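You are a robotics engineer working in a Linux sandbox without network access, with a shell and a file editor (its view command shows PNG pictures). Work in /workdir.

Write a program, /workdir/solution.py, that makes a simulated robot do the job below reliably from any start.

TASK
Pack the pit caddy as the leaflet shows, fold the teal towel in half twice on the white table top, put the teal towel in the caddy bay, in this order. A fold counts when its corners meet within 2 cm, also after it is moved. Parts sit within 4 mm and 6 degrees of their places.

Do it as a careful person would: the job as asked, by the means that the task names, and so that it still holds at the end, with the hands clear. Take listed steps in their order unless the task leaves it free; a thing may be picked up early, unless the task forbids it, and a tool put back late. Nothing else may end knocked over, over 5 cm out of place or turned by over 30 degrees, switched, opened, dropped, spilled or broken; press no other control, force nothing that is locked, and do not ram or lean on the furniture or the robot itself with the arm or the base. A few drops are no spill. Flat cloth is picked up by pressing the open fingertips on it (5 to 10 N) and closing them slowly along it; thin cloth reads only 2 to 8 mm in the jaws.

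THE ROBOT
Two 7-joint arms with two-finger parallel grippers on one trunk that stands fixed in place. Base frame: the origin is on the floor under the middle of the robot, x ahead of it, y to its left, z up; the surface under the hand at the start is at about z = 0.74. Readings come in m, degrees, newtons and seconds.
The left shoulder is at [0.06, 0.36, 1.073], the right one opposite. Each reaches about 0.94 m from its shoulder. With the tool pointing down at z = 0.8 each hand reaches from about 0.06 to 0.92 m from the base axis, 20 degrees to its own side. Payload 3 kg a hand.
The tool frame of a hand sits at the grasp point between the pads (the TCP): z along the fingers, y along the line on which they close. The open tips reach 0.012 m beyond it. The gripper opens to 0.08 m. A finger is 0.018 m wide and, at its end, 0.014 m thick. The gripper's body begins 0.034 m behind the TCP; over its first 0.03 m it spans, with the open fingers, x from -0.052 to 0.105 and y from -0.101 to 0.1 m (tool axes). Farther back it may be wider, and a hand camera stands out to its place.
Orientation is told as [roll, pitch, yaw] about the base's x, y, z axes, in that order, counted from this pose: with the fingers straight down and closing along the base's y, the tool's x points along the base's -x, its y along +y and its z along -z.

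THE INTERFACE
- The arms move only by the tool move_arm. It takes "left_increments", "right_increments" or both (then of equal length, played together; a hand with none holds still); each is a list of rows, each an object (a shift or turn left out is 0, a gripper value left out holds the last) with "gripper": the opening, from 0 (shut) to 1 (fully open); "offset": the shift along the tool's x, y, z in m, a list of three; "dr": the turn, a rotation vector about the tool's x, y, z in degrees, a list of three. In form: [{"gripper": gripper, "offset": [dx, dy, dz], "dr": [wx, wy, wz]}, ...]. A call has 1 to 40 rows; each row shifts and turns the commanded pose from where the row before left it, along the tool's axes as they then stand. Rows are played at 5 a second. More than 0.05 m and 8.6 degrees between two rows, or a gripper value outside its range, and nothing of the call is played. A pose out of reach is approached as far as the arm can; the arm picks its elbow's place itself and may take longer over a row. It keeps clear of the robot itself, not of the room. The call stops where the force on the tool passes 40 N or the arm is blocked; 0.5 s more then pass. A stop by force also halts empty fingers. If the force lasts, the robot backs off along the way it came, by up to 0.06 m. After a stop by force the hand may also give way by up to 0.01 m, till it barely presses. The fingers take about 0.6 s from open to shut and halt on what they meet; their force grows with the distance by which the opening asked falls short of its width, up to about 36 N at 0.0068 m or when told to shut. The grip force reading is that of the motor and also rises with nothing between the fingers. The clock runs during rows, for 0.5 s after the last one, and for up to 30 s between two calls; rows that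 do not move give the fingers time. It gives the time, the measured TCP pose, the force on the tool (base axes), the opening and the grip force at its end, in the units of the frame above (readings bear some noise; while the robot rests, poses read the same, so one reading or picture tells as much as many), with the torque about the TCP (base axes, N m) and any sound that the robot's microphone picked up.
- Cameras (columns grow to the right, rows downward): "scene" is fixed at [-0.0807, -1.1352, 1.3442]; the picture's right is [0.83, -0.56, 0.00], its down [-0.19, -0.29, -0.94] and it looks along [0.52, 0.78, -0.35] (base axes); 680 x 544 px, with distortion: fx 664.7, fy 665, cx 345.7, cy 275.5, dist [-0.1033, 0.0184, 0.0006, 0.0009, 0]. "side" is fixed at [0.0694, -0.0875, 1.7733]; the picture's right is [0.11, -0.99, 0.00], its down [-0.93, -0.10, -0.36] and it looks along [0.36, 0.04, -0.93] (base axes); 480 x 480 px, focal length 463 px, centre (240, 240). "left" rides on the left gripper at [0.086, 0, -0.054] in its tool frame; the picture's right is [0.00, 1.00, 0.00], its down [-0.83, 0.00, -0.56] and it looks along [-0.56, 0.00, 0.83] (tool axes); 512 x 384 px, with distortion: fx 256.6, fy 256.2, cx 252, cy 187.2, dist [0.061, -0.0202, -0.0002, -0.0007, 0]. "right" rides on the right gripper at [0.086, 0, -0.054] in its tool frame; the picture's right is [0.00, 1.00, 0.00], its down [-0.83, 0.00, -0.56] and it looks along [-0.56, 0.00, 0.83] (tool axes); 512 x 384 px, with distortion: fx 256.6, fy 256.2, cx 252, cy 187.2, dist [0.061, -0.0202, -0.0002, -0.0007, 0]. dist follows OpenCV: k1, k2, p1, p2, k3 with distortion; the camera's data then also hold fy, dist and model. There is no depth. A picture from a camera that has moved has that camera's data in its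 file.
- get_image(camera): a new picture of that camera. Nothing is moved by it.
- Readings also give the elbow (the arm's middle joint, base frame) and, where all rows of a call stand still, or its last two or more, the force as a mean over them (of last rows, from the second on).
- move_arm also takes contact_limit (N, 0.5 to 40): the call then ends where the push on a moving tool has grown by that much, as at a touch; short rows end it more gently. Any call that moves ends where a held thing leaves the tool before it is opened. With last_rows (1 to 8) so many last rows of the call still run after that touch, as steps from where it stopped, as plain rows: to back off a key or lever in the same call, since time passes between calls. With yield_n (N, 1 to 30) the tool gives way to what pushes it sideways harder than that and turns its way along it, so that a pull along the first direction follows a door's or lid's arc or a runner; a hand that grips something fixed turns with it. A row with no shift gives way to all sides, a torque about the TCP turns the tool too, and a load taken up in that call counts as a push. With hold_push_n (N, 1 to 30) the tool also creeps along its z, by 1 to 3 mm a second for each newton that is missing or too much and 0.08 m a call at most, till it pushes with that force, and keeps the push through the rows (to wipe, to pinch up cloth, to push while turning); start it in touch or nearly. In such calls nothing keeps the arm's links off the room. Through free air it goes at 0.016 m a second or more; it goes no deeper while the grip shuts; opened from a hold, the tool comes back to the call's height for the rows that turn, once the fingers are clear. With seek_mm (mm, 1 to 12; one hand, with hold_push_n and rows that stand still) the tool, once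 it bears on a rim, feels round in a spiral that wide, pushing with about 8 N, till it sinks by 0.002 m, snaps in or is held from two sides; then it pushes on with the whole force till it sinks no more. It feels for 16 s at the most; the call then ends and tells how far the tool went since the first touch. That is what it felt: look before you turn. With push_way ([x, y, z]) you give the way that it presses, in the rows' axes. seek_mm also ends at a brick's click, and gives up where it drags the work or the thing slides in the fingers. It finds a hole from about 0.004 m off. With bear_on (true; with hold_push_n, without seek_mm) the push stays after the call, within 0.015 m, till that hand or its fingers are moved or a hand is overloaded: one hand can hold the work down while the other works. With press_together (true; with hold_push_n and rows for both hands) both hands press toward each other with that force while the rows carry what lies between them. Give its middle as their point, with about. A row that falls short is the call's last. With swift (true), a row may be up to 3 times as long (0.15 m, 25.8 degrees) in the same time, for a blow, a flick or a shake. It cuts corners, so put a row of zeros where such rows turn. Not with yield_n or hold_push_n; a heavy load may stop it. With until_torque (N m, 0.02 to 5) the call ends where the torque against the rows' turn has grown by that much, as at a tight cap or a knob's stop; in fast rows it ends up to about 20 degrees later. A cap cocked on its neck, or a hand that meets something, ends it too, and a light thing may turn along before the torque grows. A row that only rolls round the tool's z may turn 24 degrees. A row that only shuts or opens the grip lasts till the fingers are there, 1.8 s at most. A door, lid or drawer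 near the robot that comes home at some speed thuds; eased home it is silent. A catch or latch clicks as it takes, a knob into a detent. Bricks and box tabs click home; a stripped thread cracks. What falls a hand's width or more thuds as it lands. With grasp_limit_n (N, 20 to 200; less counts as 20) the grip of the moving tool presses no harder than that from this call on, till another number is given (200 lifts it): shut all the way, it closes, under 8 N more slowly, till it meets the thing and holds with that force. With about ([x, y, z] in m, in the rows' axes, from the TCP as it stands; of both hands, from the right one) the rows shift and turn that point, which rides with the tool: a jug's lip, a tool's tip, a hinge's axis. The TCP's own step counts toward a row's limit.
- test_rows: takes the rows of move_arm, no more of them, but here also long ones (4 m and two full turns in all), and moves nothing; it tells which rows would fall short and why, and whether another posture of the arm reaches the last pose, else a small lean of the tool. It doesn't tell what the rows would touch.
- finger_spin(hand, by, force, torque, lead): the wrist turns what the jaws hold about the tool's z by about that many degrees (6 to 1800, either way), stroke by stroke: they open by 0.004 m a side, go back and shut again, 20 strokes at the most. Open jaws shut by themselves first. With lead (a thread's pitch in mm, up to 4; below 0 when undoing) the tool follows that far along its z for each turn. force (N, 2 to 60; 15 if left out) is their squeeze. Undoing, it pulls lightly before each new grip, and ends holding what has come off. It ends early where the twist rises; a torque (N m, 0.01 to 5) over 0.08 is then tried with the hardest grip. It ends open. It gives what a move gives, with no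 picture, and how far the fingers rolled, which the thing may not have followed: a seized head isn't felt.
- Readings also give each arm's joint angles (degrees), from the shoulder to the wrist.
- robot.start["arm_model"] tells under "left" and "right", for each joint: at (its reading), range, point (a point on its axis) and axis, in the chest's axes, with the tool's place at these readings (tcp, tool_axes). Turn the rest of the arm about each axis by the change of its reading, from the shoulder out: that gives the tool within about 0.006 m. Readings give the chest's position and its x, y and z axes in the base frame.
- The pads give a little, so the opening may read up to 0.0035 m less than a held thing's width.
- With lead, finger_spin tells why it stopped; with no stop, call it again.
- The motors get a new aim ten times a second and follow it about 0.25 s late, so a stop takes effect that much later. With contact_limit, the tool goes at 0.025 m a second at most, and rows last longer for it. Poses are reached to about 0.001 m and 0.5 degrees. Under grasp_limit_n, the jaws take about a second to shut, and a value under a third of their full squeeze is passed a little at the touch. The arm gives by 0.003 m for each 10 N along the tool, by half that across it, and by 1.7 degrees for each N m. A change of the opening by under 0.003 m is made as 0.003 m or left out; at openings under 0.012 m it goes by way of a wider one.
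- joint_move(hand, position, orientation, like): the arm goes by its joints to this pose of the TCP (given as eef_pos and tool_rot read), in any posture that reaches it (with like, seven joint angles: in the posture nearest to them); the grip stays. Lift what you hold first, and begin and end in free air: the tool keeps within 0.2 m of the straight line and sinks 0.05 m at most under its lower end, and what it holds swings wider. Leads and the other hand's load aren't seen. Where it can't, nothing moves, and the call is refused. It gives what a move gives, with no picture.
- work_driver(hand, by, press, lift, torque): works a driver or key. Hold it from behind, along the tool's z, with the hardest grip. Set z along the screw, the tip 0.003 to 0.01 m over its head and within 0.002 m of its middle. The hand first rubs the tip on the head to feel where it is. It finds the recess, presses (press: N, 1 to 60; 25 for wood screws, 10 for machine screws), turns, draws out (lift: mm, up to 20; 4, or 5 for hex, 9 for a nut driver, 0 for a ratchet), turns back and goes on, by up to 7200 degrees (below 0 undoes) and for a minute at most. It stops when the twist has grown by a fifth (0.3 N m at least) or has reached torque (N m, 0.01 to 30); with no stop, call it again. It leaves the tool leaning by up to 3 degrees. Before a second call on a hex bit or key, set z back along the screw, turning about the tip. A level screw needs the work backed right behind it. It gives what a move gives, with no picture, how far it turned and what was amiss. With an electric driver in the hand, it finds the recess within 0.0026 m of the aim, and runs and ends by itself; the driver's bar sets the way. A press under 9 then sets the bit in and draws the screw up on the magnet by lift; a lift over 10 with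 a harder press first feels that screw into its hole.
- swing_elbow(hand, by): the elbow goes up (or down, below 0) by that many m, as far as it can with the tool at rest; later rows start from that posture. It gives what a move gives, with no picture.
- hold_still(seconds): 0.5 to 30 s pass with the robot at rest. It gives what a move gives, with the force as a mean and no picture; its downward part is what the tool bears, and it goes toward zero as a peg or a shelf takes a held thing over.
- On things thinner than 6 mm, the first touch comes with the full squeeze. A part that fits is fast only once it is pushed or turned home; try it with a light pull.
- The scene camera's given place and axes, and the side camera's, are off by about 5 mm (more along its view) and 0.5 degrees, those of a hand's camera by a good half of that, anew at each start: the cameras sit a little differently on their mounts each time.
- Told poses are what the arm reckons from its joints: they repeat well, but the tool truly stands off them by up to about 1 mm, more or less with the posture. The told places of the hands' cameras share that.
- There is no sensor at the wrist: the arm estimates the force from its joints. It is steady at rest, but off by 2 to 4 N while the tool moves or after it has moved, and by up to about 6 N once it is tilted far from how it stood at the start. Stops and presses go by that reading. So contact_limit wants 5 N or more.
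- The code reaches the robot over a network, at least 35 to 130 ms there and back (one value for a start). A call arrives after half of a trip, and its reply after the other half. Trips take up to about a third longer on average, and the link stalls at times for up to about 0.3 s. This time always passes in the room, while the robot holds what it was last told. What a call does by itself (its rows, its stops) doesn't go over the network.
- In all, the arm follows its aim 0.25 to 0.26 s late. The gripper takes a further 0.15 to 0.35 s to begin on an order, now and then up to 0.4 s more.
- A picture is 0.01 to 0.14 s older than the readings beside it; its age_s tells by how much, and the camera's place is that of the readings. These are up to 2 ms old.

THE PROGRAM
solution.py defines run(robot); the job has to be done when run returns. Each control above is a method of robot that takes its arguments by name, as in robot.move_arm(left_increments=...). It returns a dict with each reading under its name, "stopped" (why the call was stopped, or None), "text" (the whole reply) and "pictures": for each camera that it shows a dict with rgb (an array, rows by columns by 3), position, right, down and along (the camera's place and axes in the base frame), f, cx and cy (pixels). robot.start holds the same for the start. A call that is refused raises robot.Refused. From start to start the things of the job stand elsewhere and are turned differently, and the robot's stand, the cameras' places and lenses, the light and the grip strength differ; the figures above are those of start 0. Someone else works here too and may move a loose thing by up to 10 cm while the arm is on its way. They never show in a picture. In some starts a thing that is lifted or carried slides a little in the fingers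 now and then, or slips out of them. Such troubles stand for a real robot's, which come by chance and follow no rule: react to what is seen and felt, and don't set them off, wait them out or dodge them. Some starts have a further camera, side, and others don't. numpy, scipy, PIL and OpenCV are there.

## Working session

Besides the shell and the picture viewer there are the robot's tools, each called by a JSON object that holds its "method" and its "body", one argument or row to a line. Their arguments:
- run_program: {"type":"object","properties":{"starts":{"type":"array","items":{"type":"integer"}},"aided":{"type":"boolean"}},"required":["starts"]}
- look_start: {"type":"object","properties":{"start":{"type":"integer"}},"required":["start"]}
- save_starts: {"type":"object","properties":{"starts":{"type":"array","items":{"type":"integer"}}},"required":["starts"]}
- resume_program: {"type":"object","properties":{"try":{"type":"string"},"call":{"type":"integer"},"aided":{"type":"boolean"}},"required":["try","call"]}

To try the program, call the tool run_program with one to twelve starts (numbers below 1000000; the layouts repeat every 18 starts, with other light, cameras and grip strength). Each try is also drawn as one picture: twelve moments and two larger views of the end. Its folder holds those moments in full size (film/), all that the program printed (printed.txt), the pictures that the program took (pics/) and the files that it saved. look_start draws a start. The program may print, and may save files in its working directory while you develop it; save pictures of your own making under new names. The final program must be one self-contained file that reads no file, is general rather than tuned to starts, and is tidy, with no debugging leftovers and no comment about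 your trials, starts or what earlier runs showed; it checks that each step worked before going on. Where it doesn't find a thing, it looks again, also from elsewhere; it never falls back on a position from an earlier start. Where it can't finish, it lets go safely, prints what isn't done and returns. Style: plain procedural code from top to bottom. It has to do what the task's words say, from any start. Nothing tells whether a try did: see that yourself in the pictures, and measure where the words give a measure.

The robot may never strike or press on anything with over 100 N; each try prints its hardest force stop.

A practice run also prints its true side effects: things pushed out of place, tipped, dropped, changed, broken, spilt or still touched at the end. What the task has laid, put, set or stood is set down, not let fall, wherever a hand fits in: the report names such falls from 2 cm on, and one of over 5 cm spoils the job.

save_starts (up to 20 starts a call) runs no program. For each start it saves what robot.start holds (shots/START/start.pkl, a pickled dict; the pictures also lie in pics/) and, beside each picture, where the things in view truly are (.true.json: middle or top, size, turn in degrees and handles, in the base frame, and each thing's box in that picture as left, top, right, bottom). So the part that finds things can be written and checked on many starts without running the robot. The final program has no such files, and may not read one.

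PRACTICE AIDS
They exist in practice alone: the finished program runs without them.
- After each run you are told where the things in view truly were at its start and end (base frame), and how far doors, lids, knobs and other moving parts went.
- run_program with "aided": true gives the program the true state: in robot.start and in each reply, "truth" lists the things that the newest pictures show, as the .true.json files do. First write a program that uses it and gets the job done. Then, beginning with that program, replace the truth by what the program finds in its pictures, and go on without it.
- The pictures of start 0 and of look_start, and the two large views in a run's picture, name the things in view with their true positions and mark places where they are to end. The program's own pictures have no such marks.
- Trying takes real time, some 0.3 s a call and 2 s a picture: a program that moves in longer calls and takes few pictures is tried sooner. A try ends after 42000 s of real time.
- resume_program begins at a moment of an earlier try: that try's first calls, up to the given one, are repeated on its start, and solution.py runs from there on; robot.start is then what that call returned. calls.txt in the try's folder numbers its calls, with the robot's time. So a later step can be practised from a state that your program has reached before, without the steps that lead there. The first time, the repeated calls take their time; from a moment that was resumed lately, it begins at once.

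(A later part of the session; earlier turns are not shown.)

```bash
cd /workdir; cat src/i_towel.py
```

```text
# ---------------------------------------------------------------- handling the towel

NIP_OPENING, NIP_PUSH, FINGERTIP = 0.045, 5.5, np.array([0.018, 0.014, 0.012])
FLAP = 0.038  # A hem is scooped up with one fingertip beside it and the other one this far in.
NIP_PITCHES = (-15, 12)
STROKE_ROLL = 1.2  # A stroking hand leans by this much, so that its outer finger only skims the cloth.
MOST_ASKEW = 105  # The line between the hands may turn this far before the arms cross.


def fingertips_down(spot, yaw, pitch):
    """The poses at which the lowest line of the fingertips lies on the table, midway over the spot."""
    spot, yaw, pitch = np.asarray(spot, float), np.asarray(yaw, float), np.asarray(pitch, float)
    edge, (cos, sin) = np.sign(pitch) * FINGERTIP[0] / 2, np.moveaxis(direction(pitch), -1, 0)
    place = spot - direction(yaw) * (edge * cos - FINGERTIP[2] * sin)[..., None]
    height = state["table"] + FINGERTIP[2] * cos + edge * sin
    return np.stack(np.broadcast_arrays(place[..., 0], place[..., 1], height, 0.0, pitch, yaw), -1)


def abreast(goals, starts=None):
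    """Ways to the goals on which two hands swing round each other, so that neither crosses the other's place."""
    ways = {hand: segment((starts or state["aim"])[hand], goal, 5) for hand, goal in goals.items()}
    if len(goals) == 2:
        middles, gaps = (ways["left"] + ways["right"])[:, :2] / 2, (ways["left"] - ways["right"])[[0, -1], :2]
        halves = direction(90 + segment(*wrap(heading(gaps) - 90), 5)) * segment(*length(gaps), 5)[:, None] / 2
        for hand in goals:
            ways[hand][:, :2] = middles + SIDE[hand] * halves
    return {hand: way[1:] for hand, way in ways.items()}


def corner_nips(hand, corner, facing):
    """Poses for pinching a corner, with the hand facing about that way.

    A flat corner is scooped up from outside. Where the cloth lies in folds, the fingers close across
    the tip, so that they catch nothing else.
    """
    if corner["flat"]:
        closings = heading(corner["inward"]) + np.array([-44, 0, 44]) * (1 if corner["square"] else 0.6)
        spots = corner["tip"] + 0.017 * corner["inward"] + direction(closings) * (FLAP - NIP_OPENING / 2 - 0.012)
    else:
        closings = heading(corner["inward"]) + np.array([65, 90, 115])
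        spots = np.tile(corner["tip"] + 0.026 * corner["inward"], (3, 1))
    yaws = wrist_yaw(hand, spots, facing + wrap(closings - 90 - facing, 180))[0]
    return np.vstack([fingertips_down(spots, yaws, pitch) for pitch in NIP_PITCHES])


def cramped(hand, spots):
    """From 0 to 1, how near these spots are to the shoulder, where the arm presses less gently."""
    return ramp(length(spots[..., :2] - SHOULDERS[hand][:2]), 0.53, 0.35)


def can_nip(hand, pose):
    return pose[0] > state["front"] + 0.03 and length(pose[:2] - SHOULDERS[hand][:2]) > 0.34


def make_way(robot, hands):
    """Takes the other hand to its resting place if only one is to work."""
    if len(hands) == 1:
        hop(robot, {OTHER[hand]: rest_pose(OTHER[hand]) for hand in hands}, opening=0.08)


def free_hands(poses, cloud, opening=NIP_OPENING, margin=0.012):
    return all(clearance(raised(pose, 0.003), opening, cloud) > margin for pose in poses)


def nip(robot, poses, inward=None):
    """Presses the open fingertips on the cloth, pinches it up and takes them off the table.

    Given the way from a hem into the cloth, the inner finger stays put and the outer one goes the whole way.
    """
    def rise(by):
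        move(robot, {hand: [raised(state["aim"][hand], by)] for hand in poses})

    def rows(hand):
        width = state["width"][hand]
        count = int(np.ceil(width / 0.005 - 0.1))
        slide = 0 if inward is None else np.sign(tool_axes(poses[hand])[:2, 1] @ inward) * width / count / 2
        closing = [{"gripper": float(opening / 0.08), "offset": [0, float(slide), 0]}
                   for opening in np.linspace(width, 0, count + 1)[1:]]
        return [{}] * 3 + closing + [{}]

    if move(robot, {hand: [raised(pose, 0.03)] for hand, pose in poses.items()}, step=0.03):
        return False
    trust_readings(*poses)
    if move(robot, {hand: [raised(pose, 0.005)] for hand, pose in poses.items()}, contact_limit=8) == "out of reach":
        return False
    down = unit(sum(-UP @ tool_axes(pose) for pose in poses.values()))
    reply = robot.move_arm(**{hand + "_increments": rows(hand) for hand in poses},
                           hold_push_n=NIP_PUSH, push_way=down.tolist(), grasp_limit_n=200)
    note(reply, exact=poses)
    if reply["stopped"]:
        rise(0.002)
        note(robot.move_arm(**{hand + "_increments": [{"gripper": 0.0}] for hand in poses}))
    rise(0.006)
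    return all(map(has_cloth, poses))


def has_cloth(hand, layers=1):
    """Whether at least so many layers of cloth lie between the fingers."""
    return {1: 0.0007, 3: 0.00255, 4: 0.003}[layers] < state["width"][hand] < 0.03


def leave_cloth(robot, hands, opening=0.06):
    if hands:
        note(robot.move_arm(**{hand + "_increments": [{"gripper": opening / 0.08}] for hand in hands}))
        move(robot, {hand: [raised(state["aim"][hand], 0.06)] for hand in hands}, step=0.02)


def take_cloth(robot, poses, scoops):
    """Pinches the cloth with each hand at its pose; lets go again unless all of them get hold of it.

    A scooped hem that reads thick is only wedged between the fingers, and is taken anew.
    """
    for hand, pose in poses.items():
        for thickest in (0.007 if hand in scoops else 1, 1, 1):
            if nip(robot, {hand: pose}) and state["width"][hand] < thickest:
                break
            leave_cloth(robot, [hand], NIP_OPENING)
        else:
            leave_cloth(robot, list(poses))
            return False
    return True


def pair_merit(outline, first, second):
    """How much it promises to lift the towel by these two points of its outline.

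    The ends of a side are best, those of a long one once the towel is fairly open. The ends of a
    diagonal lead nowhere, and neither does the same span over and over, unless it is a whole long side.
    """
    gap = length(second - first)
    beside = (outline - first) @ left_of(unit(second - first))
    is_side = ramp(min(beside.max(), -beside.min()), 0.06, 0.015) * ramp(gap, 0.42, 0.395)
    diagonal = ramp(gap / length(outline[::5, None] - outline[::5]).max(), 0.85, 1)
    is_long = ramp(gap, 0.3, 0.365)
    repeats = sum(abs(gap - old) < 0.04 for old in state["spans"][-3:]) * (gap < TOWEL_LONG - 0.025)
    promise = is_side * (1 - 0.8 * diagonal) * (1 + 1.5 * is_long * ramp(area_of(outline), 0.06, 0.08))
    return (0.01 + 0.29 * ramp(area_of(outline), 0.09, 0.07) + promise) * 0.45 ** repeats * ramp(gap, 0.06, 0.2)


def inner_spots(outline):
    spots = lattice(*map(span, outline.min(axis=0), outline.max(axis=0), (0.025, 0.025)))
    return spots[[cv2.pointPolygonTest(np.float32(outline), spot, True) > 0.006 for spot in spots.tolist()]]


def ground_at(spot):
    """How far over the table cloth lies here."""
    return CADDY_FLOOR * (np.abs(caddy_spots(spot)) < CADDY_HALF).all()


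def plan_lift(robot, outline, corners):
    """Chooses two corners to lift the towel by, or else one, or else any spot; returns each hand's corner and pose.

    A little chance is mixed in, so that a choice that leads nowhere isn't made over and over.
    """
    plans, cloud = [], obstacles()
    corners = [(corner, corner["score"] * state["dice"].uniform(0.75, 1.25)) for corner in corners[:7]]
    for (left, left_score), (right, right_score) in permutations(corners, 2):
        gap = left["tip"] - right["tip"]
        if length(gap) > 0.17 and abs(wrap(heading(gap) - 90)) < MOST_ASKEW:
            facings, picks = {"left": heading(-gap), "right": heading(gap)}, dict(zip(HANDS, (left, right)))
            poses = {hand: corner_nips(hand, picks[hand], facings[hand])[order]
                     for hand, order in zip(HANDS, lattice(range(6), range(6)).T)}
            loads = effort({hand: np.stack([poses[hand], raised(poses[hand], 0.12)], 1) for hand in HANDS}, apart=0.12)
            square = sum(direction(2 * (poses[hand][:, 5] - facings[hand]))[:, 0] for hand in HANDS)
            ease = (0.66 + 0.17 * square) * (1 - 0.2 * sum(cramped(hand, poses[hand]) for hand in HANDS))
            merits = left_score * right_score * pair_merit(outline, left["tip"], right["tip"]) * ease
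            plans += [(merits[k], loads[k], picks, {hand: poses[hand][k] for hand in HANDS}) for k in range(len(loads))]
    for hand, (corner, score), facing in product(HANDS, corners, (-90, 90)):
        plans += [(0.012 * score, effort({hand: np.array([pose, raised(pose, 0.12)])}), {hand: corner}, {hand: pose})
                  for pose in corner_nips(hand, corner, facing)]
    for hand, spot, yaw, pitch in product(HANDS, inner_spots(outline), (-90, 0, 90), NIP_PITCHES):
        pose = raised(fingertips_down(spot, state["caddy"][2] + yaw, pitch), ground_at(spot))
        plans.append((1e-7 / length(spot - corners[0][0]["tip"]), effort({hand: pose[None]}), {}, {hand: pose}))
    tests = Counter()
    for _, load, picks, poses in sorted(plans, key=lambda plan: -plan[0] * (1 - 0.35 * plan[1])):
        handy = load < 1 and all(can_nip(hand, pose) for hand, pose in poses.items())
        sort = (bool(picks), *poses)
        if handy and tests[sort] < 12 and free_hands(poses.values(), cloud):
            tests[sort] += 1
            make_way(robot, poses)
            if can_approach(robot, poses):
                return picks, poses
    return {}, {}


def approach(poses, height=0.26):
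    """The ways on which the hands, from high over the table, come to hover over these poses."""
    ways = abreast({hand: at_height(pose, height) for hand, pose in poses.items()})
    return {hand: np.array([*ways[hand], raised(pose, 0.12)]) for hand, pose in poses.items()}


def can_approach(robot, poses, height=0.26):
    ways = approach(poses, height)
    return effort(ways) < 1.15 and in_reach(robot, {hand: [*ways[hand], raised(poses[hand], 0.003)] for hand in poses})


# Hanging cloth is laid along a course: how far the hands have travelled, and how high the fingertips are.
# A frame tells where: the place at which the hands' middle ends, the heading square to the line between
# the hands, and the lead, which is 1 if they travel along that heading and -1 if against it.

def travel(frames):
    return direction(frames[..., 2]) * frames[..., 3:]


def free_frames(headings, leads, depth, width):
    """The frames in which cloth of this size lands on the bare table, with a cost for lack of room."""
    x, y = state["walls"] - ROOM
    frames = lattice(span(x - 0.14, x + 0.31, 0.025), span(y - 0.66, y - 0.16, 0.025), headings, leads)
    rim = lattice(np.linspace(-depth, 0.04, 5), np.linspace(-width / 2, width / 2, 5))
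    ahead = travel(frames)[:, None]
    room = room_at(frames[:, None, :2] + ahead * rim[:, :1] + left_of(ahead) * rim[:, 1:]).min(axis=1)
    return frames[room > 0.01], 4 * np.maximum(0.08 - room[room > 0.01], 0)


def lay_ways(frames, pitches, spacing, course):
    ahead, ways = travel(frames)[:, None], {}
    for hand, pitch in pitches.items():
        spots = (frames[:, None, :2] + ahead * (course[:, :1] - course[-1, 0])
                 + left_of(direction(frames[:, 2:3])) * SIDE[hand] * spacing / 2)
        yaw = wrist_yaw(hand, frames, frames[:, 2] - 90 * SIDE[hand])[0]
        ways[hand] = fingertips_down(spots, yaw[:, None], pitch) + course[:, 1:] * np.eye(6)[2]
        ways[hand][..., :2] = spots
    return ways


def rate_lays(frames, costs, hands, spacing, course, tilts=(NIP_PITCHES, NIP_PITCHES), apart=0.09):
    """The frames that the arms can manage, each with its cost and the hands' ways."""
    lays = []
    for pitches in lattice(*tilts[:len(hands)]) if len(frames) else ():
        ways = lay_ways(frames, dict(zip(hands, pitches)), spacing, course)
        idle = {hand: np.broadcast_to(state["aim"][hand], (len(frames), len(course), 6)) for hand in HANDS}
        loads = effort({**idle, **ways}, apart)
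        lays += [(costs[k] + max(loads[k], 0.3) - 0.002 * sum(pitches), frames[k],
                  {hand: ways[hand][k] for hand in ways}) for k in np.flatnonzero(loads < 1.1)]
    return lays


def reach_lay(robot, lays):
    """Takes the hanging cloth to the start of the best lay that is free and in reach; returns the ways on, or None."""
    cloud, tried = obstacles(), []
    for _, frame, ways in sorted(lays, key=lambda lay: lay[0])[:1500]:
        if len(tried) > 14 or any(length((frame - other) * [1, 1, 0.003, 1]) < 0.04 for other in tried):
            continue
        if all(free_hands(way[:0:-1], cloud) for way in ways.values()):
            tried.append(frame)
            lead_in = abreast({hand: way[0] for hand, way in ways.items()})
            here = {hand: state["aim"][hand][None] for hand in ways}
            if (effort(lead_in) < max(effort(here), effort(ways), 0.95) + 0.2
                    and in_reach(robot, {hand: [*lead_in[hand], *way[1:]] for hand, way in ways.items()})):
                state.update(way=travel(frame), towel=frame[:2].copy())
                return None if move(robot, lead_in, step=0.02) else {hand: way[1:] for hand, way in ways.items()}
    return None


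def give_up(robot):
    """Lowers whatever cloth the hands hold to the table and leaves it there."""
    hands = [hand for hand in HANDS if has_cloth(hand)]
    for height in np.arange(0.03, SAFE_HEIGHT, 0.03) if hands else ():
        lowered = {hand: [at_height(state["aim"][hand], height)] for hand in hands}
        if all(free_hands(way, obstacles()) for way in lowered.values()):
            move(robot, lowered, step=0.02)
            state["towel"] = np.mean([state["aim"][hand][:2] for hand in hands], axis=0)
            break
    leave_cloth(robot, hands)
    state.update(folds=0, way=np.zeros(2))


def lift(robot, hands, height):
    """Lifts the cloth gently; False if a hand has lost it."""
    move(robot, {hand: [at_height(state["aim"][hand], height)] for hand in hands}, step=0.018)
    return all(has_cloth(hand) for hand in hands)


def pull_taut(robot, widest):
    """Moves the hands apart till the cloth between them is straight; returns their distance."""
    def apart(by, **options):
        way = np.r_[unit((state["aim"]["left"] - state["aim"]["right"])[:2]), 0, 0, 0, 0]
        move(robot, {hand: [state["aim"][hand] + way * SIDE[hand] * by / 2] for hand in HANDS}, **options)

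    def spacing():
        return length((state["pose"]["left"] - state["pose"]["right"])[:2])

    apart(widest - spacing(), step=0.0035, contact_limit=5)
    apart(-0.008)
    return spacing()


def hang_out(robot, hands):
    """Holds the towel up over the middle of the free table; returns the hands that still have it and their distance."""
    if not lift(robot, hands, 0.2 if len(hands) == 2 else 0.36):
        return go_on_alone(robot, hands)
    gap = length((state["aim"]["left"] - state["aim"]["right"])[:2])
    half, height = (gap / 2 - 0.005, 0.4) if len(hands) == 2 else (0.05, 0.48)
    middle = np.array([0.48, state["walls"][1] - ROOM[1] - 0.42, state["table"] + height, 0, -15, 0])
    move(robot, abreast({hand: middle + SIDE[hand] * np.array([0, half, 0, 0, 0, -90]) for hand in hands}), step=0.03)
    spacing = pull_taut(robot, 0.46) if len(hands) == 2 and all(map(has_cloth, hands)) else 0.0
    return (hands, spacing) if all(map(has_cloth, hands)) else go_on_alone(robot, hands)


def go_on_alone(robot, hands):
    """Takes a hand that has lost the towel out of the way, and hangs the towel from the other one."""
    for hand in filter(has_cloth, hands):
        make_way(robot, [hand])
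        return hang_out(robot, [hand])
    return [], 0.0


def lift_towel(robot, outline, corners):
    """Lifts the towel by two corners, or else by one, and lets it hang.

    Returns the hands that hold it, their distance, and to which side of them the hem hangs out:
    from -2 to 2, with 1 for each flat corner whose flap points ahead.
    """
    picks, poses = plan_lift(robot, outline, corners)
    scoops, state["folds"] = [hand for hand in picks if picks[hand]["flat"]], 0
    if not poses or move(robot, approach(poses), opening=NIP_OPENING) or not take_cloth(robot, poses, scoops):
        return [], 0.0, 0.0
    if len(picks) == 2:
        state["spans"].append(length(picks["left"]["tip"] - picks["right"]["tip"]))
    hands, spacing = hang_out(robot, list(poses))
    flaps = [-SIDE[hand] * np.sign(picks[hand]["inward"] @ direction(poses[hand][5] + 90)) * (1 if hand in scoops else 0.5)
             for hand in hands if picks]
    return hands, spacing, sum(flaps)


def pair_effort(first, second):
    """How hard it would be to pinch cloth at both of these places at once; from about 1 on it can't be done."""
    things, efforts = cKDTree(obstacles()), []
    for spots, pitches in product(((first, second), (second, first)), lattice(NIP_PITCHES, NIP_PITCHES)):
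        poses = {hand: fingertips_down(spot, wrist_yaw(hand, spot, heading(other - spot))[0], pitch)[:, None]
                 for hand, spot, other, pitch in zip(HANDS, spots, spots[::-1], pitches)}
        troubles = [effort(poses, apart=0.11), (np.abs(wrap(heading(spots[0] - spots[1]) - 90)) - 65) / (MOST_ASKEW - 65)]
        for hand, spot in zip(HANDS, spots):
            room = things.query(arm_points(hand, poses[hand])[:, 0, -3:], distance_upper_bound=0.1)[0].min(axis=1)
            troubles += [(0.1 - room) / 0.05, (0.07 - room_at(spot)) / 0.05, cramped(hand, spot)]
        efforts.append(np.max(troubles, axis=0) + 0.004 * sum(pitches - NIP_PITCHES[0]))
    return np.min(efforts, axis=0)


def flat_lays(hands, spacing, flaps, hang, share):
    """The ways of laying the hanging towel out, rated also by how well it can be taken next.

    Its lower end meets the table at a slant, so that it trails and isn't folded under.
    """
    release = 0.012 if abs(flaps) == 2 else 0.03
    course = np.array([[0, hang + 0.03], [0.08, hang - 0.02], [(hang + 0.05) * share, release]])
    headings = np.arange(-60, 61, 10) if spacing else np.arange(-180, 180, 15)
    frames, costs = free_frames(headings, [-1, 1], course[-1, 0] - 0.03, max(spacing + 0.05, 0.2))
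    lays = rate_lays(frames, costs + 0.3 * flaps ** 2 * (frames[:, 3] * flaps < 0), hands, spacing, course)
    frames = np.reshape([frame for _, frame, _ in lays], (-1, 4))
    held, back, aside = frames[:, :2], -hang * travel(frames), spacing / 2 * left_of(travel(frames))
    if spacing > TOWEL_SHORT:
        middle, end = (pair_effort(held + part * back + aside, held + part * back - aside) for part in (0.45, 1))
        later = np.maximum(middle, (middle + end) / 2)
    else:
        later = np.min([pair_effort(held + side * aside, held + side * aside + back) for side in (-1, 1)], axis=0)
    slack = (1 - share) * (14 if spacing > TOWEL_SHORT else 3)
    return [(cost + slack + 2 * max(load, 0.3), *rest) for (cost, *rest), load in zip(lays, later)]


def lay_flat(robot, hands, spacing, flaps):
    """Lays the hanging towel out on the table, at its full length if there is room."""
    hang = np.interp(spacing, [0, 0.1, 0.24, 0.35], [0.42, 0.36, 0.36, 0.24 if abs(flaps) == 2 else 0.255])
    for shares in ((1.0, 0.85), (0.6,)):
        ways = reach_lay(robot, [lay for share in shares for lay in flat_lays(hands, spacing, flaps, hang, share)])
        if ways and not move(robot, ways, step=0.014):
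            state["towel"] -= state["way"] * hang / 2
            return leave_cloth(robot, hands)
    give_up(robot)


def stroke(robot, hand, pose, outward):
    """Presses the shut fingertips on the cloth and opens them: one holds it down, the other skims outward over it."""
    side = float(np.sign(tool_axes(pose)[:2, 1] @ outward))
    pose = pose + [0, 0, 0, STROKE_ROLL * side, 0, 0]
    if hop(robot, {hand: raised(pose, 0.16)}, opening=0) or go(robot, hand, raised(pose, 0.025), step=0.03):
        return
    trust_readings(hand)
    go(robot, hand, raised(pose, 0.006), contact_limit=8)
    skim = [{"gripper": part, "offset": [0, side * 0.04 / 9, 0]} for part in np.linspace(0, 1, 10)[1:].tolist()]
    note(robot.move_arm(**{hand + "_increments": [{}] * 4 + skim + [{}]}, hold_push_n=5,
                        push_way=(-UP @ tool_axes(pose)).tolist()), exact=[hand])
    go(robot, hand, raised(state["aim"][hand], 0.16))


def smooth_corner(robot, tip, outward, reach):
    """Strokes a corner flat from so far inside it, if a hand gets there."""
    plans, cloud = [], obstacles()
    for hand, askew, back, side, pitch in product(HANDS, (0, -30, 30), (0, 0.02), (-90, 90), (0, -8, 8)):
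        way = direction(heading(outward) + askew)
        spot = tip - 0.01 * outward - (reach + back - 0.01) * way
        pose = raised(fingertips_down(spot, wrist_yaw(hand, spot, heading(way) + side)[0], pitch), ground_at(spot))
        poses = np.array([pose, pose + np.r_[0.04 * way, 0, 0, 0, 0]])
        load = effort({hand: poses})
        if load < 1.3 and can_nip(hand, pose):
            cost = max(load, 0.5) + 0.4 * cramped(hand, spot) + 0.02 * abs(pitch) + 0.007 * abs(askew) + 12 * back
            plans.append((cost + 0.0005 * abs(pose[5] - state["aim"][hand][5]), hand, poses, way))
    for _, hand, (pose, end), way in sorted(plans, key=lambda plan: plan[0]):
        if free_hands([pose], cloud, 0, 0.004) and free_hands([end], cloud, 0.08, 0.004):
            make_way(robot, [hand])
            if in_reach(robot, {hand: [raised(pose, 0.16), raised(pose, 0.003), raised(end, 0.003)]}):
                return stroke(robot, hand, pose, way)
```

```bash
cd /workdir; cat src/j_fold.py
```

```text
# ---------------------------------------------------------------- folding the towel
# Each fold is made by lifting the towel along its fold line, so that the halves hang side by side,
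# and sweeping it down on the table with the fold leading.

# The towel after each fold: its size along the fold and across it, and how rough its corners may be.
STRIP, STRIP_ROUGHNESS = (TOWEL_LONG + 0.003, TOWEL_SHORT / 2), 0.0172
PACKET, PACKET_ROUGHNESS = (TOWEL_SHORT / 2 + 0.002, TOWEL_LONG / 2 + 0.007), 0.0127
LOOP_OPENING, LOOP_OUT, LOOP_PITCH, LOOP_TURN, LOOP_LIFT = 0.045, 0.004, -15, 18, 0.095
RIDGE_REACH, RIDGE_TIPS, RIDGE_PITCH, RIDGE_SLOPE = 0.108, 0.042, -40, 22
GATE = np.array([BAY[0], -CADDY_HALF[1] - 0.065])
SCOOP_OPENING, SCOOP_ROLL, DRAW_LIFT = 0.03, 7, 0.147
MOST_SECONDS = 7200


def sweep_course(hang, end, drag=0.0):
    """The course for laying a fold; dragging it on at half its height unrolls the ends."""
    return np.array([[0, hang + 0.025], [0.8 * hang, 0.72 * hang], [0.95 * hang + drag, 0.58 * hang],
                     [1.45 * hang + drag, end + 0.01], [1.45 * hang + drag + 0.02, end]])


def ridge_ways(first, loop, outward):
    """The poses for the second fold: one hand pinches the loop and lifts it, the other takes the ridge that rises."""
    second, out = OTHER[first], np.concatenate([outward, np.zeros(outward.shape[:-1] + (4,))], -1)
    pinch = fingertips_down(loop + LOOP_OUT * outward, wrist_yaw(first, loop, heading(-outward))[0], LOOP_PITCH)
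    take = raised(fingertips_down(loop - RIDGE_REACH * outward,
                                  wrist_yaw(second, loop, heading(outward))[0], RIDGE_PITCH), RIDGE_TIPS)
    lifted = pinch + [0, 0, LOOP_LIFT, 0, LOOP_TURN, 0]
    waiting, coming = take + [0, 0, 0.06, 0, 14, 0] - 0.07 * out, take + [0, 0, 0.04, 0, 7, 0] - 0.04 * out
    return {first: np.stack([pinch, lifted, lifted], -2), second: np.stack([waiting, coming, take], -2)}


def ridge_effort(first, loop, outward):
    """How hard the second fold is; a wrist that is nearly straight at the ridge may flip over as it rises."""
    second, ways = OTHER[first], ridge_ways(first, loop, outward)
    crossed = np.maximum(-SIDE[first] * outward[..., 1] - 0.35, 0)
    tight = 0.39 * cramped(first, loop) + 0.8 * cramped(second, loop - RIDGE_REACH * outward)
    straight = 0.39 * ramp(wrist_posture(second, ways[second][..., 2, :])[1], 34, 25)
    return np.max([effort(ways), 0.6 + tight, 0.6 + straight], axis=0) + 10 * crossed


def strip_lays(pitches, spacing, lead):
    """The ways of laying the first fold, with this lead if it can be, rated also by how well the second can follow."""
    lays, things = [], cKDTree(obstacles())
    for drag, cost in ((0.065, 0.0), (0.03, 0.3), (0.0, 0.7)):
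        course = sweep_course(TOWEL_SHORT / 2 - 0.02, 0.012, drag)
        frames, costs = free_frames(np.arange(-60, 61, 10), [-1, 1], course[-1, 0] - 0.03, TOWEL_LONG + 0.02)
        if len(frames):
            loops = frames[:, :2] + 0.015 * travel(frames)
            later = np.min([ridge_effort(hand, loops, travel(frames)) for hand in HANDS], axis=0)
            around = frames[:, None, :2] + np.array([[-0.28], [-0.2], [0.12]]) * travel(frames)[:, None]
            crowded = things.query(np.insert(around, 2, state["table"] + 0.1, axis=2))[0].min(axis=1) < 0.05
            costs += cost + 2 * np.maximum(later, 0.6) + 2 * (later > 1) + crowded + 1.5 * (frames[:, 3] != lead)
            lays += rate_lays(frames, costs, HANDS, spacing, course, [[pitches[hand]] for hand in HANDS])
    return lays


def fold_along(robot, first, second):
    """Folds the spread towel along its length, given the ends of a flat long hem; False if the arms can't.

    The half with that hem goes underneath, where it can't be checked later.
    """
    inward, cloud = left_of(unit(second - first)), obstacles()
    ends = dict(zip(HANDS, sorted((first, second), key=lambda end: -end[1])))
    middles = {hand: ends[hand] + (TOWEL_SHORT / 2 - 0.002) * inward for hand in HANDS}
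    across = unit(ends["left"] - ends["right"])
    lead = np.sign(inward @ left_of(across))

    def pose_at(hand, edge):
        spot = edge - SIDE[hand] * across * 0.012
        return fingertips_down(spot, wrist_yaw(hand, spot, heading(across) - 90 - 90 * SIDE[hand])[0], pitches[hand])

    options = []
    for pitches in (dict(zip(HANDS, pair)) for pair in sorted(product(NIP_PITCHES + (24,), repeat=2), key=max)):
        options.append((pitches, {hand: pose_at(hand, middles[hand]) for hand in HANDS}))
    for pitches, poses in sorted(options, key=lambda option: max(effort(approach(option[1])), 0.75)):
        if (all(can_nip(*item) for item in poses.items()) and free_hands(poses.values(), cloud)
                and strip_lays(pitches, TOWEL_LONG - 0.04, lead) and can_approach(robot, poses)):
            break
    else:
        return False
    if move(robot, approach(poses), opening=NIP_OPENING):
        return True
    for hand in HANDS:
        view, outward = look(robot, hand), SIDE[hand] * across
        edge, base = edge_near(view, middles[hand], outward), edge_near(view, ends[hand] - 0.03 * outward, -inward)
        if edge is None:
            return False
        poses[hand] = pose_at(hand, edge if base is None else edge + 0.7 * inward * ((base - ends[hand]) @ inward))
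    nip(robot, poses)
    missed = {hand: pose for hand, pose in poses.items() if not has_cloth(hand)}
    leave_cloth(robot, list(missed), NIP_OPENING)
    if take_cloth(robot, missed, []) and lift(robot, HANDS, 0.185):
        spacing = pull_taut(robot, TOWEL_LONG)
        ways = all(map(has_cloth, HANDS)) and reach_lay(robot, strip_lays(pitches, spacing, lead))
        if ways and not move(robot, ways, step=0.014):
            leave_cloth(robot, HANDS)
            state.update(folds=1, towel=state["towel"] - 0.05 * state["way"])
            return True
    give_up(robot)
    return True


def neat_strip(views, outline):
    """The middle and the outward way of the strip's folded side; None unless its corners meet at both ends."""
    corners = rectangle_of(outline)[0]
    if all(roughness(views, outline, tip) < STRIP_ROUGHNESS for tip in corners[np.argsort(corners @ state["way"])[:2]]):
        return loop_of(outline, state["way"], *STRIP)
    return None


def packet_lays(pitches, spacing):
    """The ways of laying the second fold so that it points at the end of the caddy's bay."""
    course = sweep_course(TOWEL_LONG / 2 - 0.022, 0.014)
    before, aside, askew, lead = lattice(span(0.07, 0.19, 0.02), span(-0.04, 0.1, 0.02), np.arange(-30, 31, 10), [-1, 1]).T
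    way = direction(state["caddy"][2] + 90 + askew)
    ends = in_caddy(GATE)[:2] - way * before[:, None] - left_of(way) * aside[:, None]
    frames = np.c_[ends, heading(way * lead[:, None]), lead]
    rim = lattice(np.linspace(-course[-1, 0], 0, 4), [-0.08, 0.08])
    room = room_at(ends[:, None] + way[:, None] * rim[:, :1] + left_of(way)[:, None] * rim[:, 1:]).min(axis=1)
    swing = np.abs(frames[:, 2] + 90 - heading(state["aim"]["left"] - state["aim"]["right"]) % 360)
    costs = 0.006 * np.abs(askew) + 0.5 * np.abs(aside) / before + 0.001 * np.abs(wrap(swing)) + 3 * np.abs(before - 0.12)
    fit = (room > 0.01) & (np.abs(frames[:, 2]) < 115) & (np.abs(aside) < 0.6 * before)
    return rate_lays(frames[fit], costs[fit], HANDS, spacing, course, pitches, apart=0.04)


def pinch_loop(robot, hand, loop, outward):
    """Pinches both layers of the strip at its fold, reaching a little farther in after each miss."""
    for deeper in (0.0, 0.003, 0.006):
        if nip(robot, {hand: ridge_ways(hand, loop - deeper * outward, outward)[hand][0]}) and has_cloth(hand, 3):
            return True
        leave_cloth(robot, [hand], LOOP_OPENING)
    return False


def take_ridge(robot, first, loop, outward):
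    """Gets hold of the strip's fold line with both hands and brings it level; False if a hand misses."""
    second, ways = OTHER[first], ridge_ways(first, loop, outward)
    if not pinch_loop(robot, first, loop, outward):
        return False
    if go(robot, first, ways[first][1], step=0.01):
        note(robot.swing_elbow(hand=first, by=0.2))
        if go(robot, first, ways[first][1], step=0.01):
            return False
    for lower in (0.0, 0.012):
        if go(robot, second, *raised(ways[second][1:], -lower), step=0.025, opening=0.08):
            return False
        note(robot.move_arm(**{second + "_increments": [{"gripper": part} for part in (0.7, 0.45, 0.2, 0.0)]}))
        if has_cloth(second, 4):
            pivot, pose = (raised(state["aim"][hand], 0.135) for hand in (first, second))
            tilt = Rotation.from_rotvec(np.r_[left_of(outward), 0] * RIDGE_SLOPE, degrees=True)
            level = {first: [np.r_[pivot[:4], -16, pivot[5]]],
                     second: [np.r_[pivot[:3] + tilt.apply(pose[:3] - pivot[:3]), 0, -20, pose[5]]]}
            if not in_reach(robot, level):
                level[second][0][4] = RIDGE_PITCH
            return move(robot, level, step=0.015) in (None, "out of reach")
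        set_jaws(robot, second, 0.08)
    return False


def fold_across(robot, loop, outward):
    """Folds the strip in half, given the middle of its folded side; False if the arms can't."""
    cloud = obstacles()
    for first in sorted(HANDS, key=lambda hand: ridge_effort(hand, loop, outward)):
        ways = ridge_ways(first, loop, outward)
        lead_in = approach({hand: raised(way[0], 0 if hand == first else -0.1) for hand, way in ways.items()}, 0.17)
        if (ridge_effort(first, loop, outward) < 1.15 and effort(lead_in) < 1.15
                and all(free_hands([*lead_in[hand], *ways[hand]], cloud, 0.08) for hand in HANDS)
                and in_reach(robot, {hand: [*lead_in[hand], *raised(ways[hand], 0.003)] for hand in HANDS})):
            break
    else:
        return False
    if move(robot, lead_in, opening=LOOP_OPENING):
        return True
    note(robot.swing_elbow(hand=OTHER[first], by=0.2))
    seen = edge_near(look(robot, first), loop, outward)
    if seen is None:
        return False
    if take_ridge(robot, first, seen, outward) and all(map(has_cloth, HANDS)):
        aims = state["aim"]
        lays = packet_lays([[aims[hand][4], -25] for hand in HANDS], length((aims["left"] - aims["right"])[:2]))
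        ways = reach_lay(robot, lays)
        if ways and not move(robot, ways, step=0.014):
            leave_cloth(robot, HANDS)
            hems = np.sign(left_of(state["way"]) @ (aims[OTHER[first]] - aims[first])[:2])
            state.update(folds=2, towel=state["towel"] - 0.08 * state["way"], hems=hems)
            return True
    give_up(robot)
    return True


def smooth_towel(robot, views, outline):
    """Strokes the corners that may be curled if the towel lies flat or is folded once; returns how it looks then."""
    if state["folds"] == 1 and loop_of(outline, state["way"], *STRIP):
        tips, lacks = rectangle_of(outline)[0], np.zeros(4)
        rough = [(tip - tips.mean(axis=0)) @ state["way"] < 0 and roughness(views, outline, tip) > 0.0102 for tip in tips]
    elif flat_hem(outline, 0.02):
        tips, lacks = tips_of(outline)
        rough = (lacks > 0.005) | ((tips - tips.mean(axis=0)) @ state["way"] > 0)
    else:
        return views, outline
    sides = unit(np.roll(tips, -1, axis=0) - tips)
    for k in sorted(np.flatnonzero(rough), key=lambda k: tips[k, 1]):
        smooth_corner(robot, tips[k], unit(sides[k - 1] - sides[k]), np.clip(2 * lacks[k] + 0.018, 0.07, 0.13))
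    return see_towel(robot) if any(rough) else (views, outline)


def fold_towel(robot):
    """Spreads the towel till it lies flat and folds it twice, starting anew whenever a fold isn't neat."""
    while state["reply"]["t"] < MOST_SECONDS:
        views, outline = smooth_towel(robot, *see_towel(robot))
        strip, hem = state["folds"] == 1 and neat_strip(views, outline), flat_hem(outline, 0.0145)
        if not (strip and fold_across(robot, *strip) or hem and fold_along(robot, *hem)):
            corners = [corner for ends in free_hems(outline, state["way"]) for corner in hem_corners(outline, ends)]
            hands, spacing, flaps = lift_towel(robot, outline, corners + corners_of(outline, views))
            if hands:
                lay_flat(robot, hands, spacing, flaps)
        if state["folds"] == 2:
            return
    raise Unfinished("the towel could not be folded neatly and put in the bay")


# ---------------------------------------------------------------- putting the towel away

def see_packet(robot):
    """Looks straight down at the folded towel and the caddy; returns the view and the towel's outline, if it shows."""
    stand_back(robot)
    x, y = state["towel"]
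    for ahead in (0.055, 0.11):
        place = np.r_[max(x + ahead, 0.42), (2 * y + state["caddy"][1]) / 3, state["table"] + SAFE_HEIGHT]
        view = look_from(robot, "left", np.r_[place, 0, 25, 0])
        outline = towel_outline([view], *work_area(), height=0.004)
        if outline is not None and follow_caddy(view):
            state["towel"] = centre_of(outline)
            break
    return view, outline


def draw_packet(robot, loop, outward, course, last_step):
    """Scoops up the packet's fold and draws it along a course of places in the caddy's frame and heights.

    Most of the packet stays on what it lies on, which keeps the layers together.
    """
    roll = np.radians(SCOOP_ROLL)
    spots = np.array([in_caddy(spot)[:2] for spot in course[:, :2]])
    yaws = segment(wrap(heading(outward) - 90), state["caddy"][2], len(course) + 1)[1:]

    def way_for(loop, pitch):
        scoop = fingertips_down(loop + outward * (0.0095 - SCOOP_OPENING / 2), wrap(heading(outward) - 90), pitch)
        scoop += [0, 0, ground_at(loop) + roll * (SCOOP_OPENING / 2 + FINGERTIP[2]), -SCOOP_ROLL, 0, 0]
        return np.vstack([scoop, fingertips_down(spots, yaws, pitch) + course[:, 2:] * np.eye(6)[2]])

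    cloud = obstacles()
    for pitch in sorted((-15, 12, 20), key=lambda pitch: max(effort({"left": way_for(loop, pitch)}), 0.5)):
        way = way_for(loop, pitch)
        if free_hands(way, cloud, SCOOP_OPENING, 0.002) and in_reach(robot, {"left": [raised(way[0], 0.12), *way]}):
            break
    else:
        return False
    if hop(robot, {"left": raised(way[0], 0.12)}, opening=SCOOP_OPENING):
        return False
    loop = edge_near(look(robot, "left"), loop, outward)
    if loop is None:
        return False
    way = way_for(loop, pitch)
    done = nip(robot, {"left": way[0]}, -outward) and has_cloth("left", 4)
    if done:
        way[0] = raised(state["aim"]["left"], 0.01)
        rising, sinking = np.array_split(way, 2)
        done = not (go(robot, "left", *rising, step=0.012) or go(robot, "left", *sinking, step=last_step))
        state["way"] = direction(state["aim"]["left"][5] + 90)
    done = done and has_cloth("left")
    leave_cloth(robot, ["left"], 0.026)
    return done


def packet_corner(outline):
    """Where the towel's four corners lie on each other, and the way outward there."""
    corners = rectangle_of(outline)[0]
    k = (corners @ (state["hems"] * left_of(state["way"]) - state["way"])).argmax()
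    return corners[k], unit(corners[k] - corners[k - 2])


def corners_meet(robot, view, outline):
    """Looks at the packet's four corners also from near, with the left hand as low as it is free."""
    (tip, outward), cloud, views = packet_corner(outline), obstacles(), [view]
    for height, inside in product(span(0.065, 0.165, 0.025), (0.124, 0.08)):
        place = tip - inside * outward
        pose = np.r_[place, state["table"] + height, 0, 0, wrist_yaw("left", place, heading(outward))[0]]
        way = [at_height(state["aim"]["left"], 0.2), at_height(pose, 0.2), pose]
        if free_hands([pose, raised(pose, 0.04)], cloud, 0.08) and in_reach(robot, {"left": way}):
            go(robot, "left", *way, opening=0.08)
            views.append(look(robot, "left"))
            go(robot, "left", way[1])
            break
    return roughness(views, outline, tip) < PACKET_ROUGHNESS


def stow_course(grip, lined_up):
    """The course on which the packet is drawn up to the bay's end, or from there over the wall into the bay."""
    if lined_up:
        over = np.array([[-0.165, 0.07], [-0.14, 0.085], [-0.10, 0.10], [-0.04, 0.11], [0.02, 0.11], [0.06, 0.07],
                         [0.086, 0.018]])
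        return np.c_[np.full(len(over), BAY[0]), over][over[:, 0] > min(grip[1] + 0.015, 0.08)]
    goal = np.r_[GATE[0], max(GATE[1] - 0.02, grip[1] + 0.05)]
    return np.c_[goal - np.outer([1.3, 0.5, 0], unit(goal - grip)) * DRAW_LIFT, [DRAW_LIFT, 0.65 * DRAW_LIFT, 0.014]]


def stow_towel(robot):
    """Draws the packet up to the bay's end and then into it, looking at it after each step; False if it isn't neat."""
    lined_up, strokes = False, 0
    for _ in range(11):
        view, outline = see_packet(robot)
        packet = outline is not None and loop_of(outline, state["way"], *PACKET)
        if not packet:
            break
        in_bay = (np.abs(caddy_spots(outline) - BAY) < BAY_HALF + 0.002).all()
        course = stow_course(caddy_spots(packet[0] - 0.02 * packet[1]), lined_up)
        if (lined_up or in_bay) and not corners_meet(robot, view, outline):
            if in_bay or strokes == 2:
                break
            smooth_corner(robot, *packet_corner(outline), 0.07)
            strokes += 1
        elif in_bay:
            return True
        elif draw_packet(robot, *packet, course, 0.012 if lined_up else 0.003):
            state["towel"], lined_up = state["aim"]["left"][:2] - 0.08 * state["way"], True
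    return False


def pack_towel(robot):
    chart_table(robot)
    fold_towel(robot)
    while not stow_towel(robot):
        fold_towel(robot)
```

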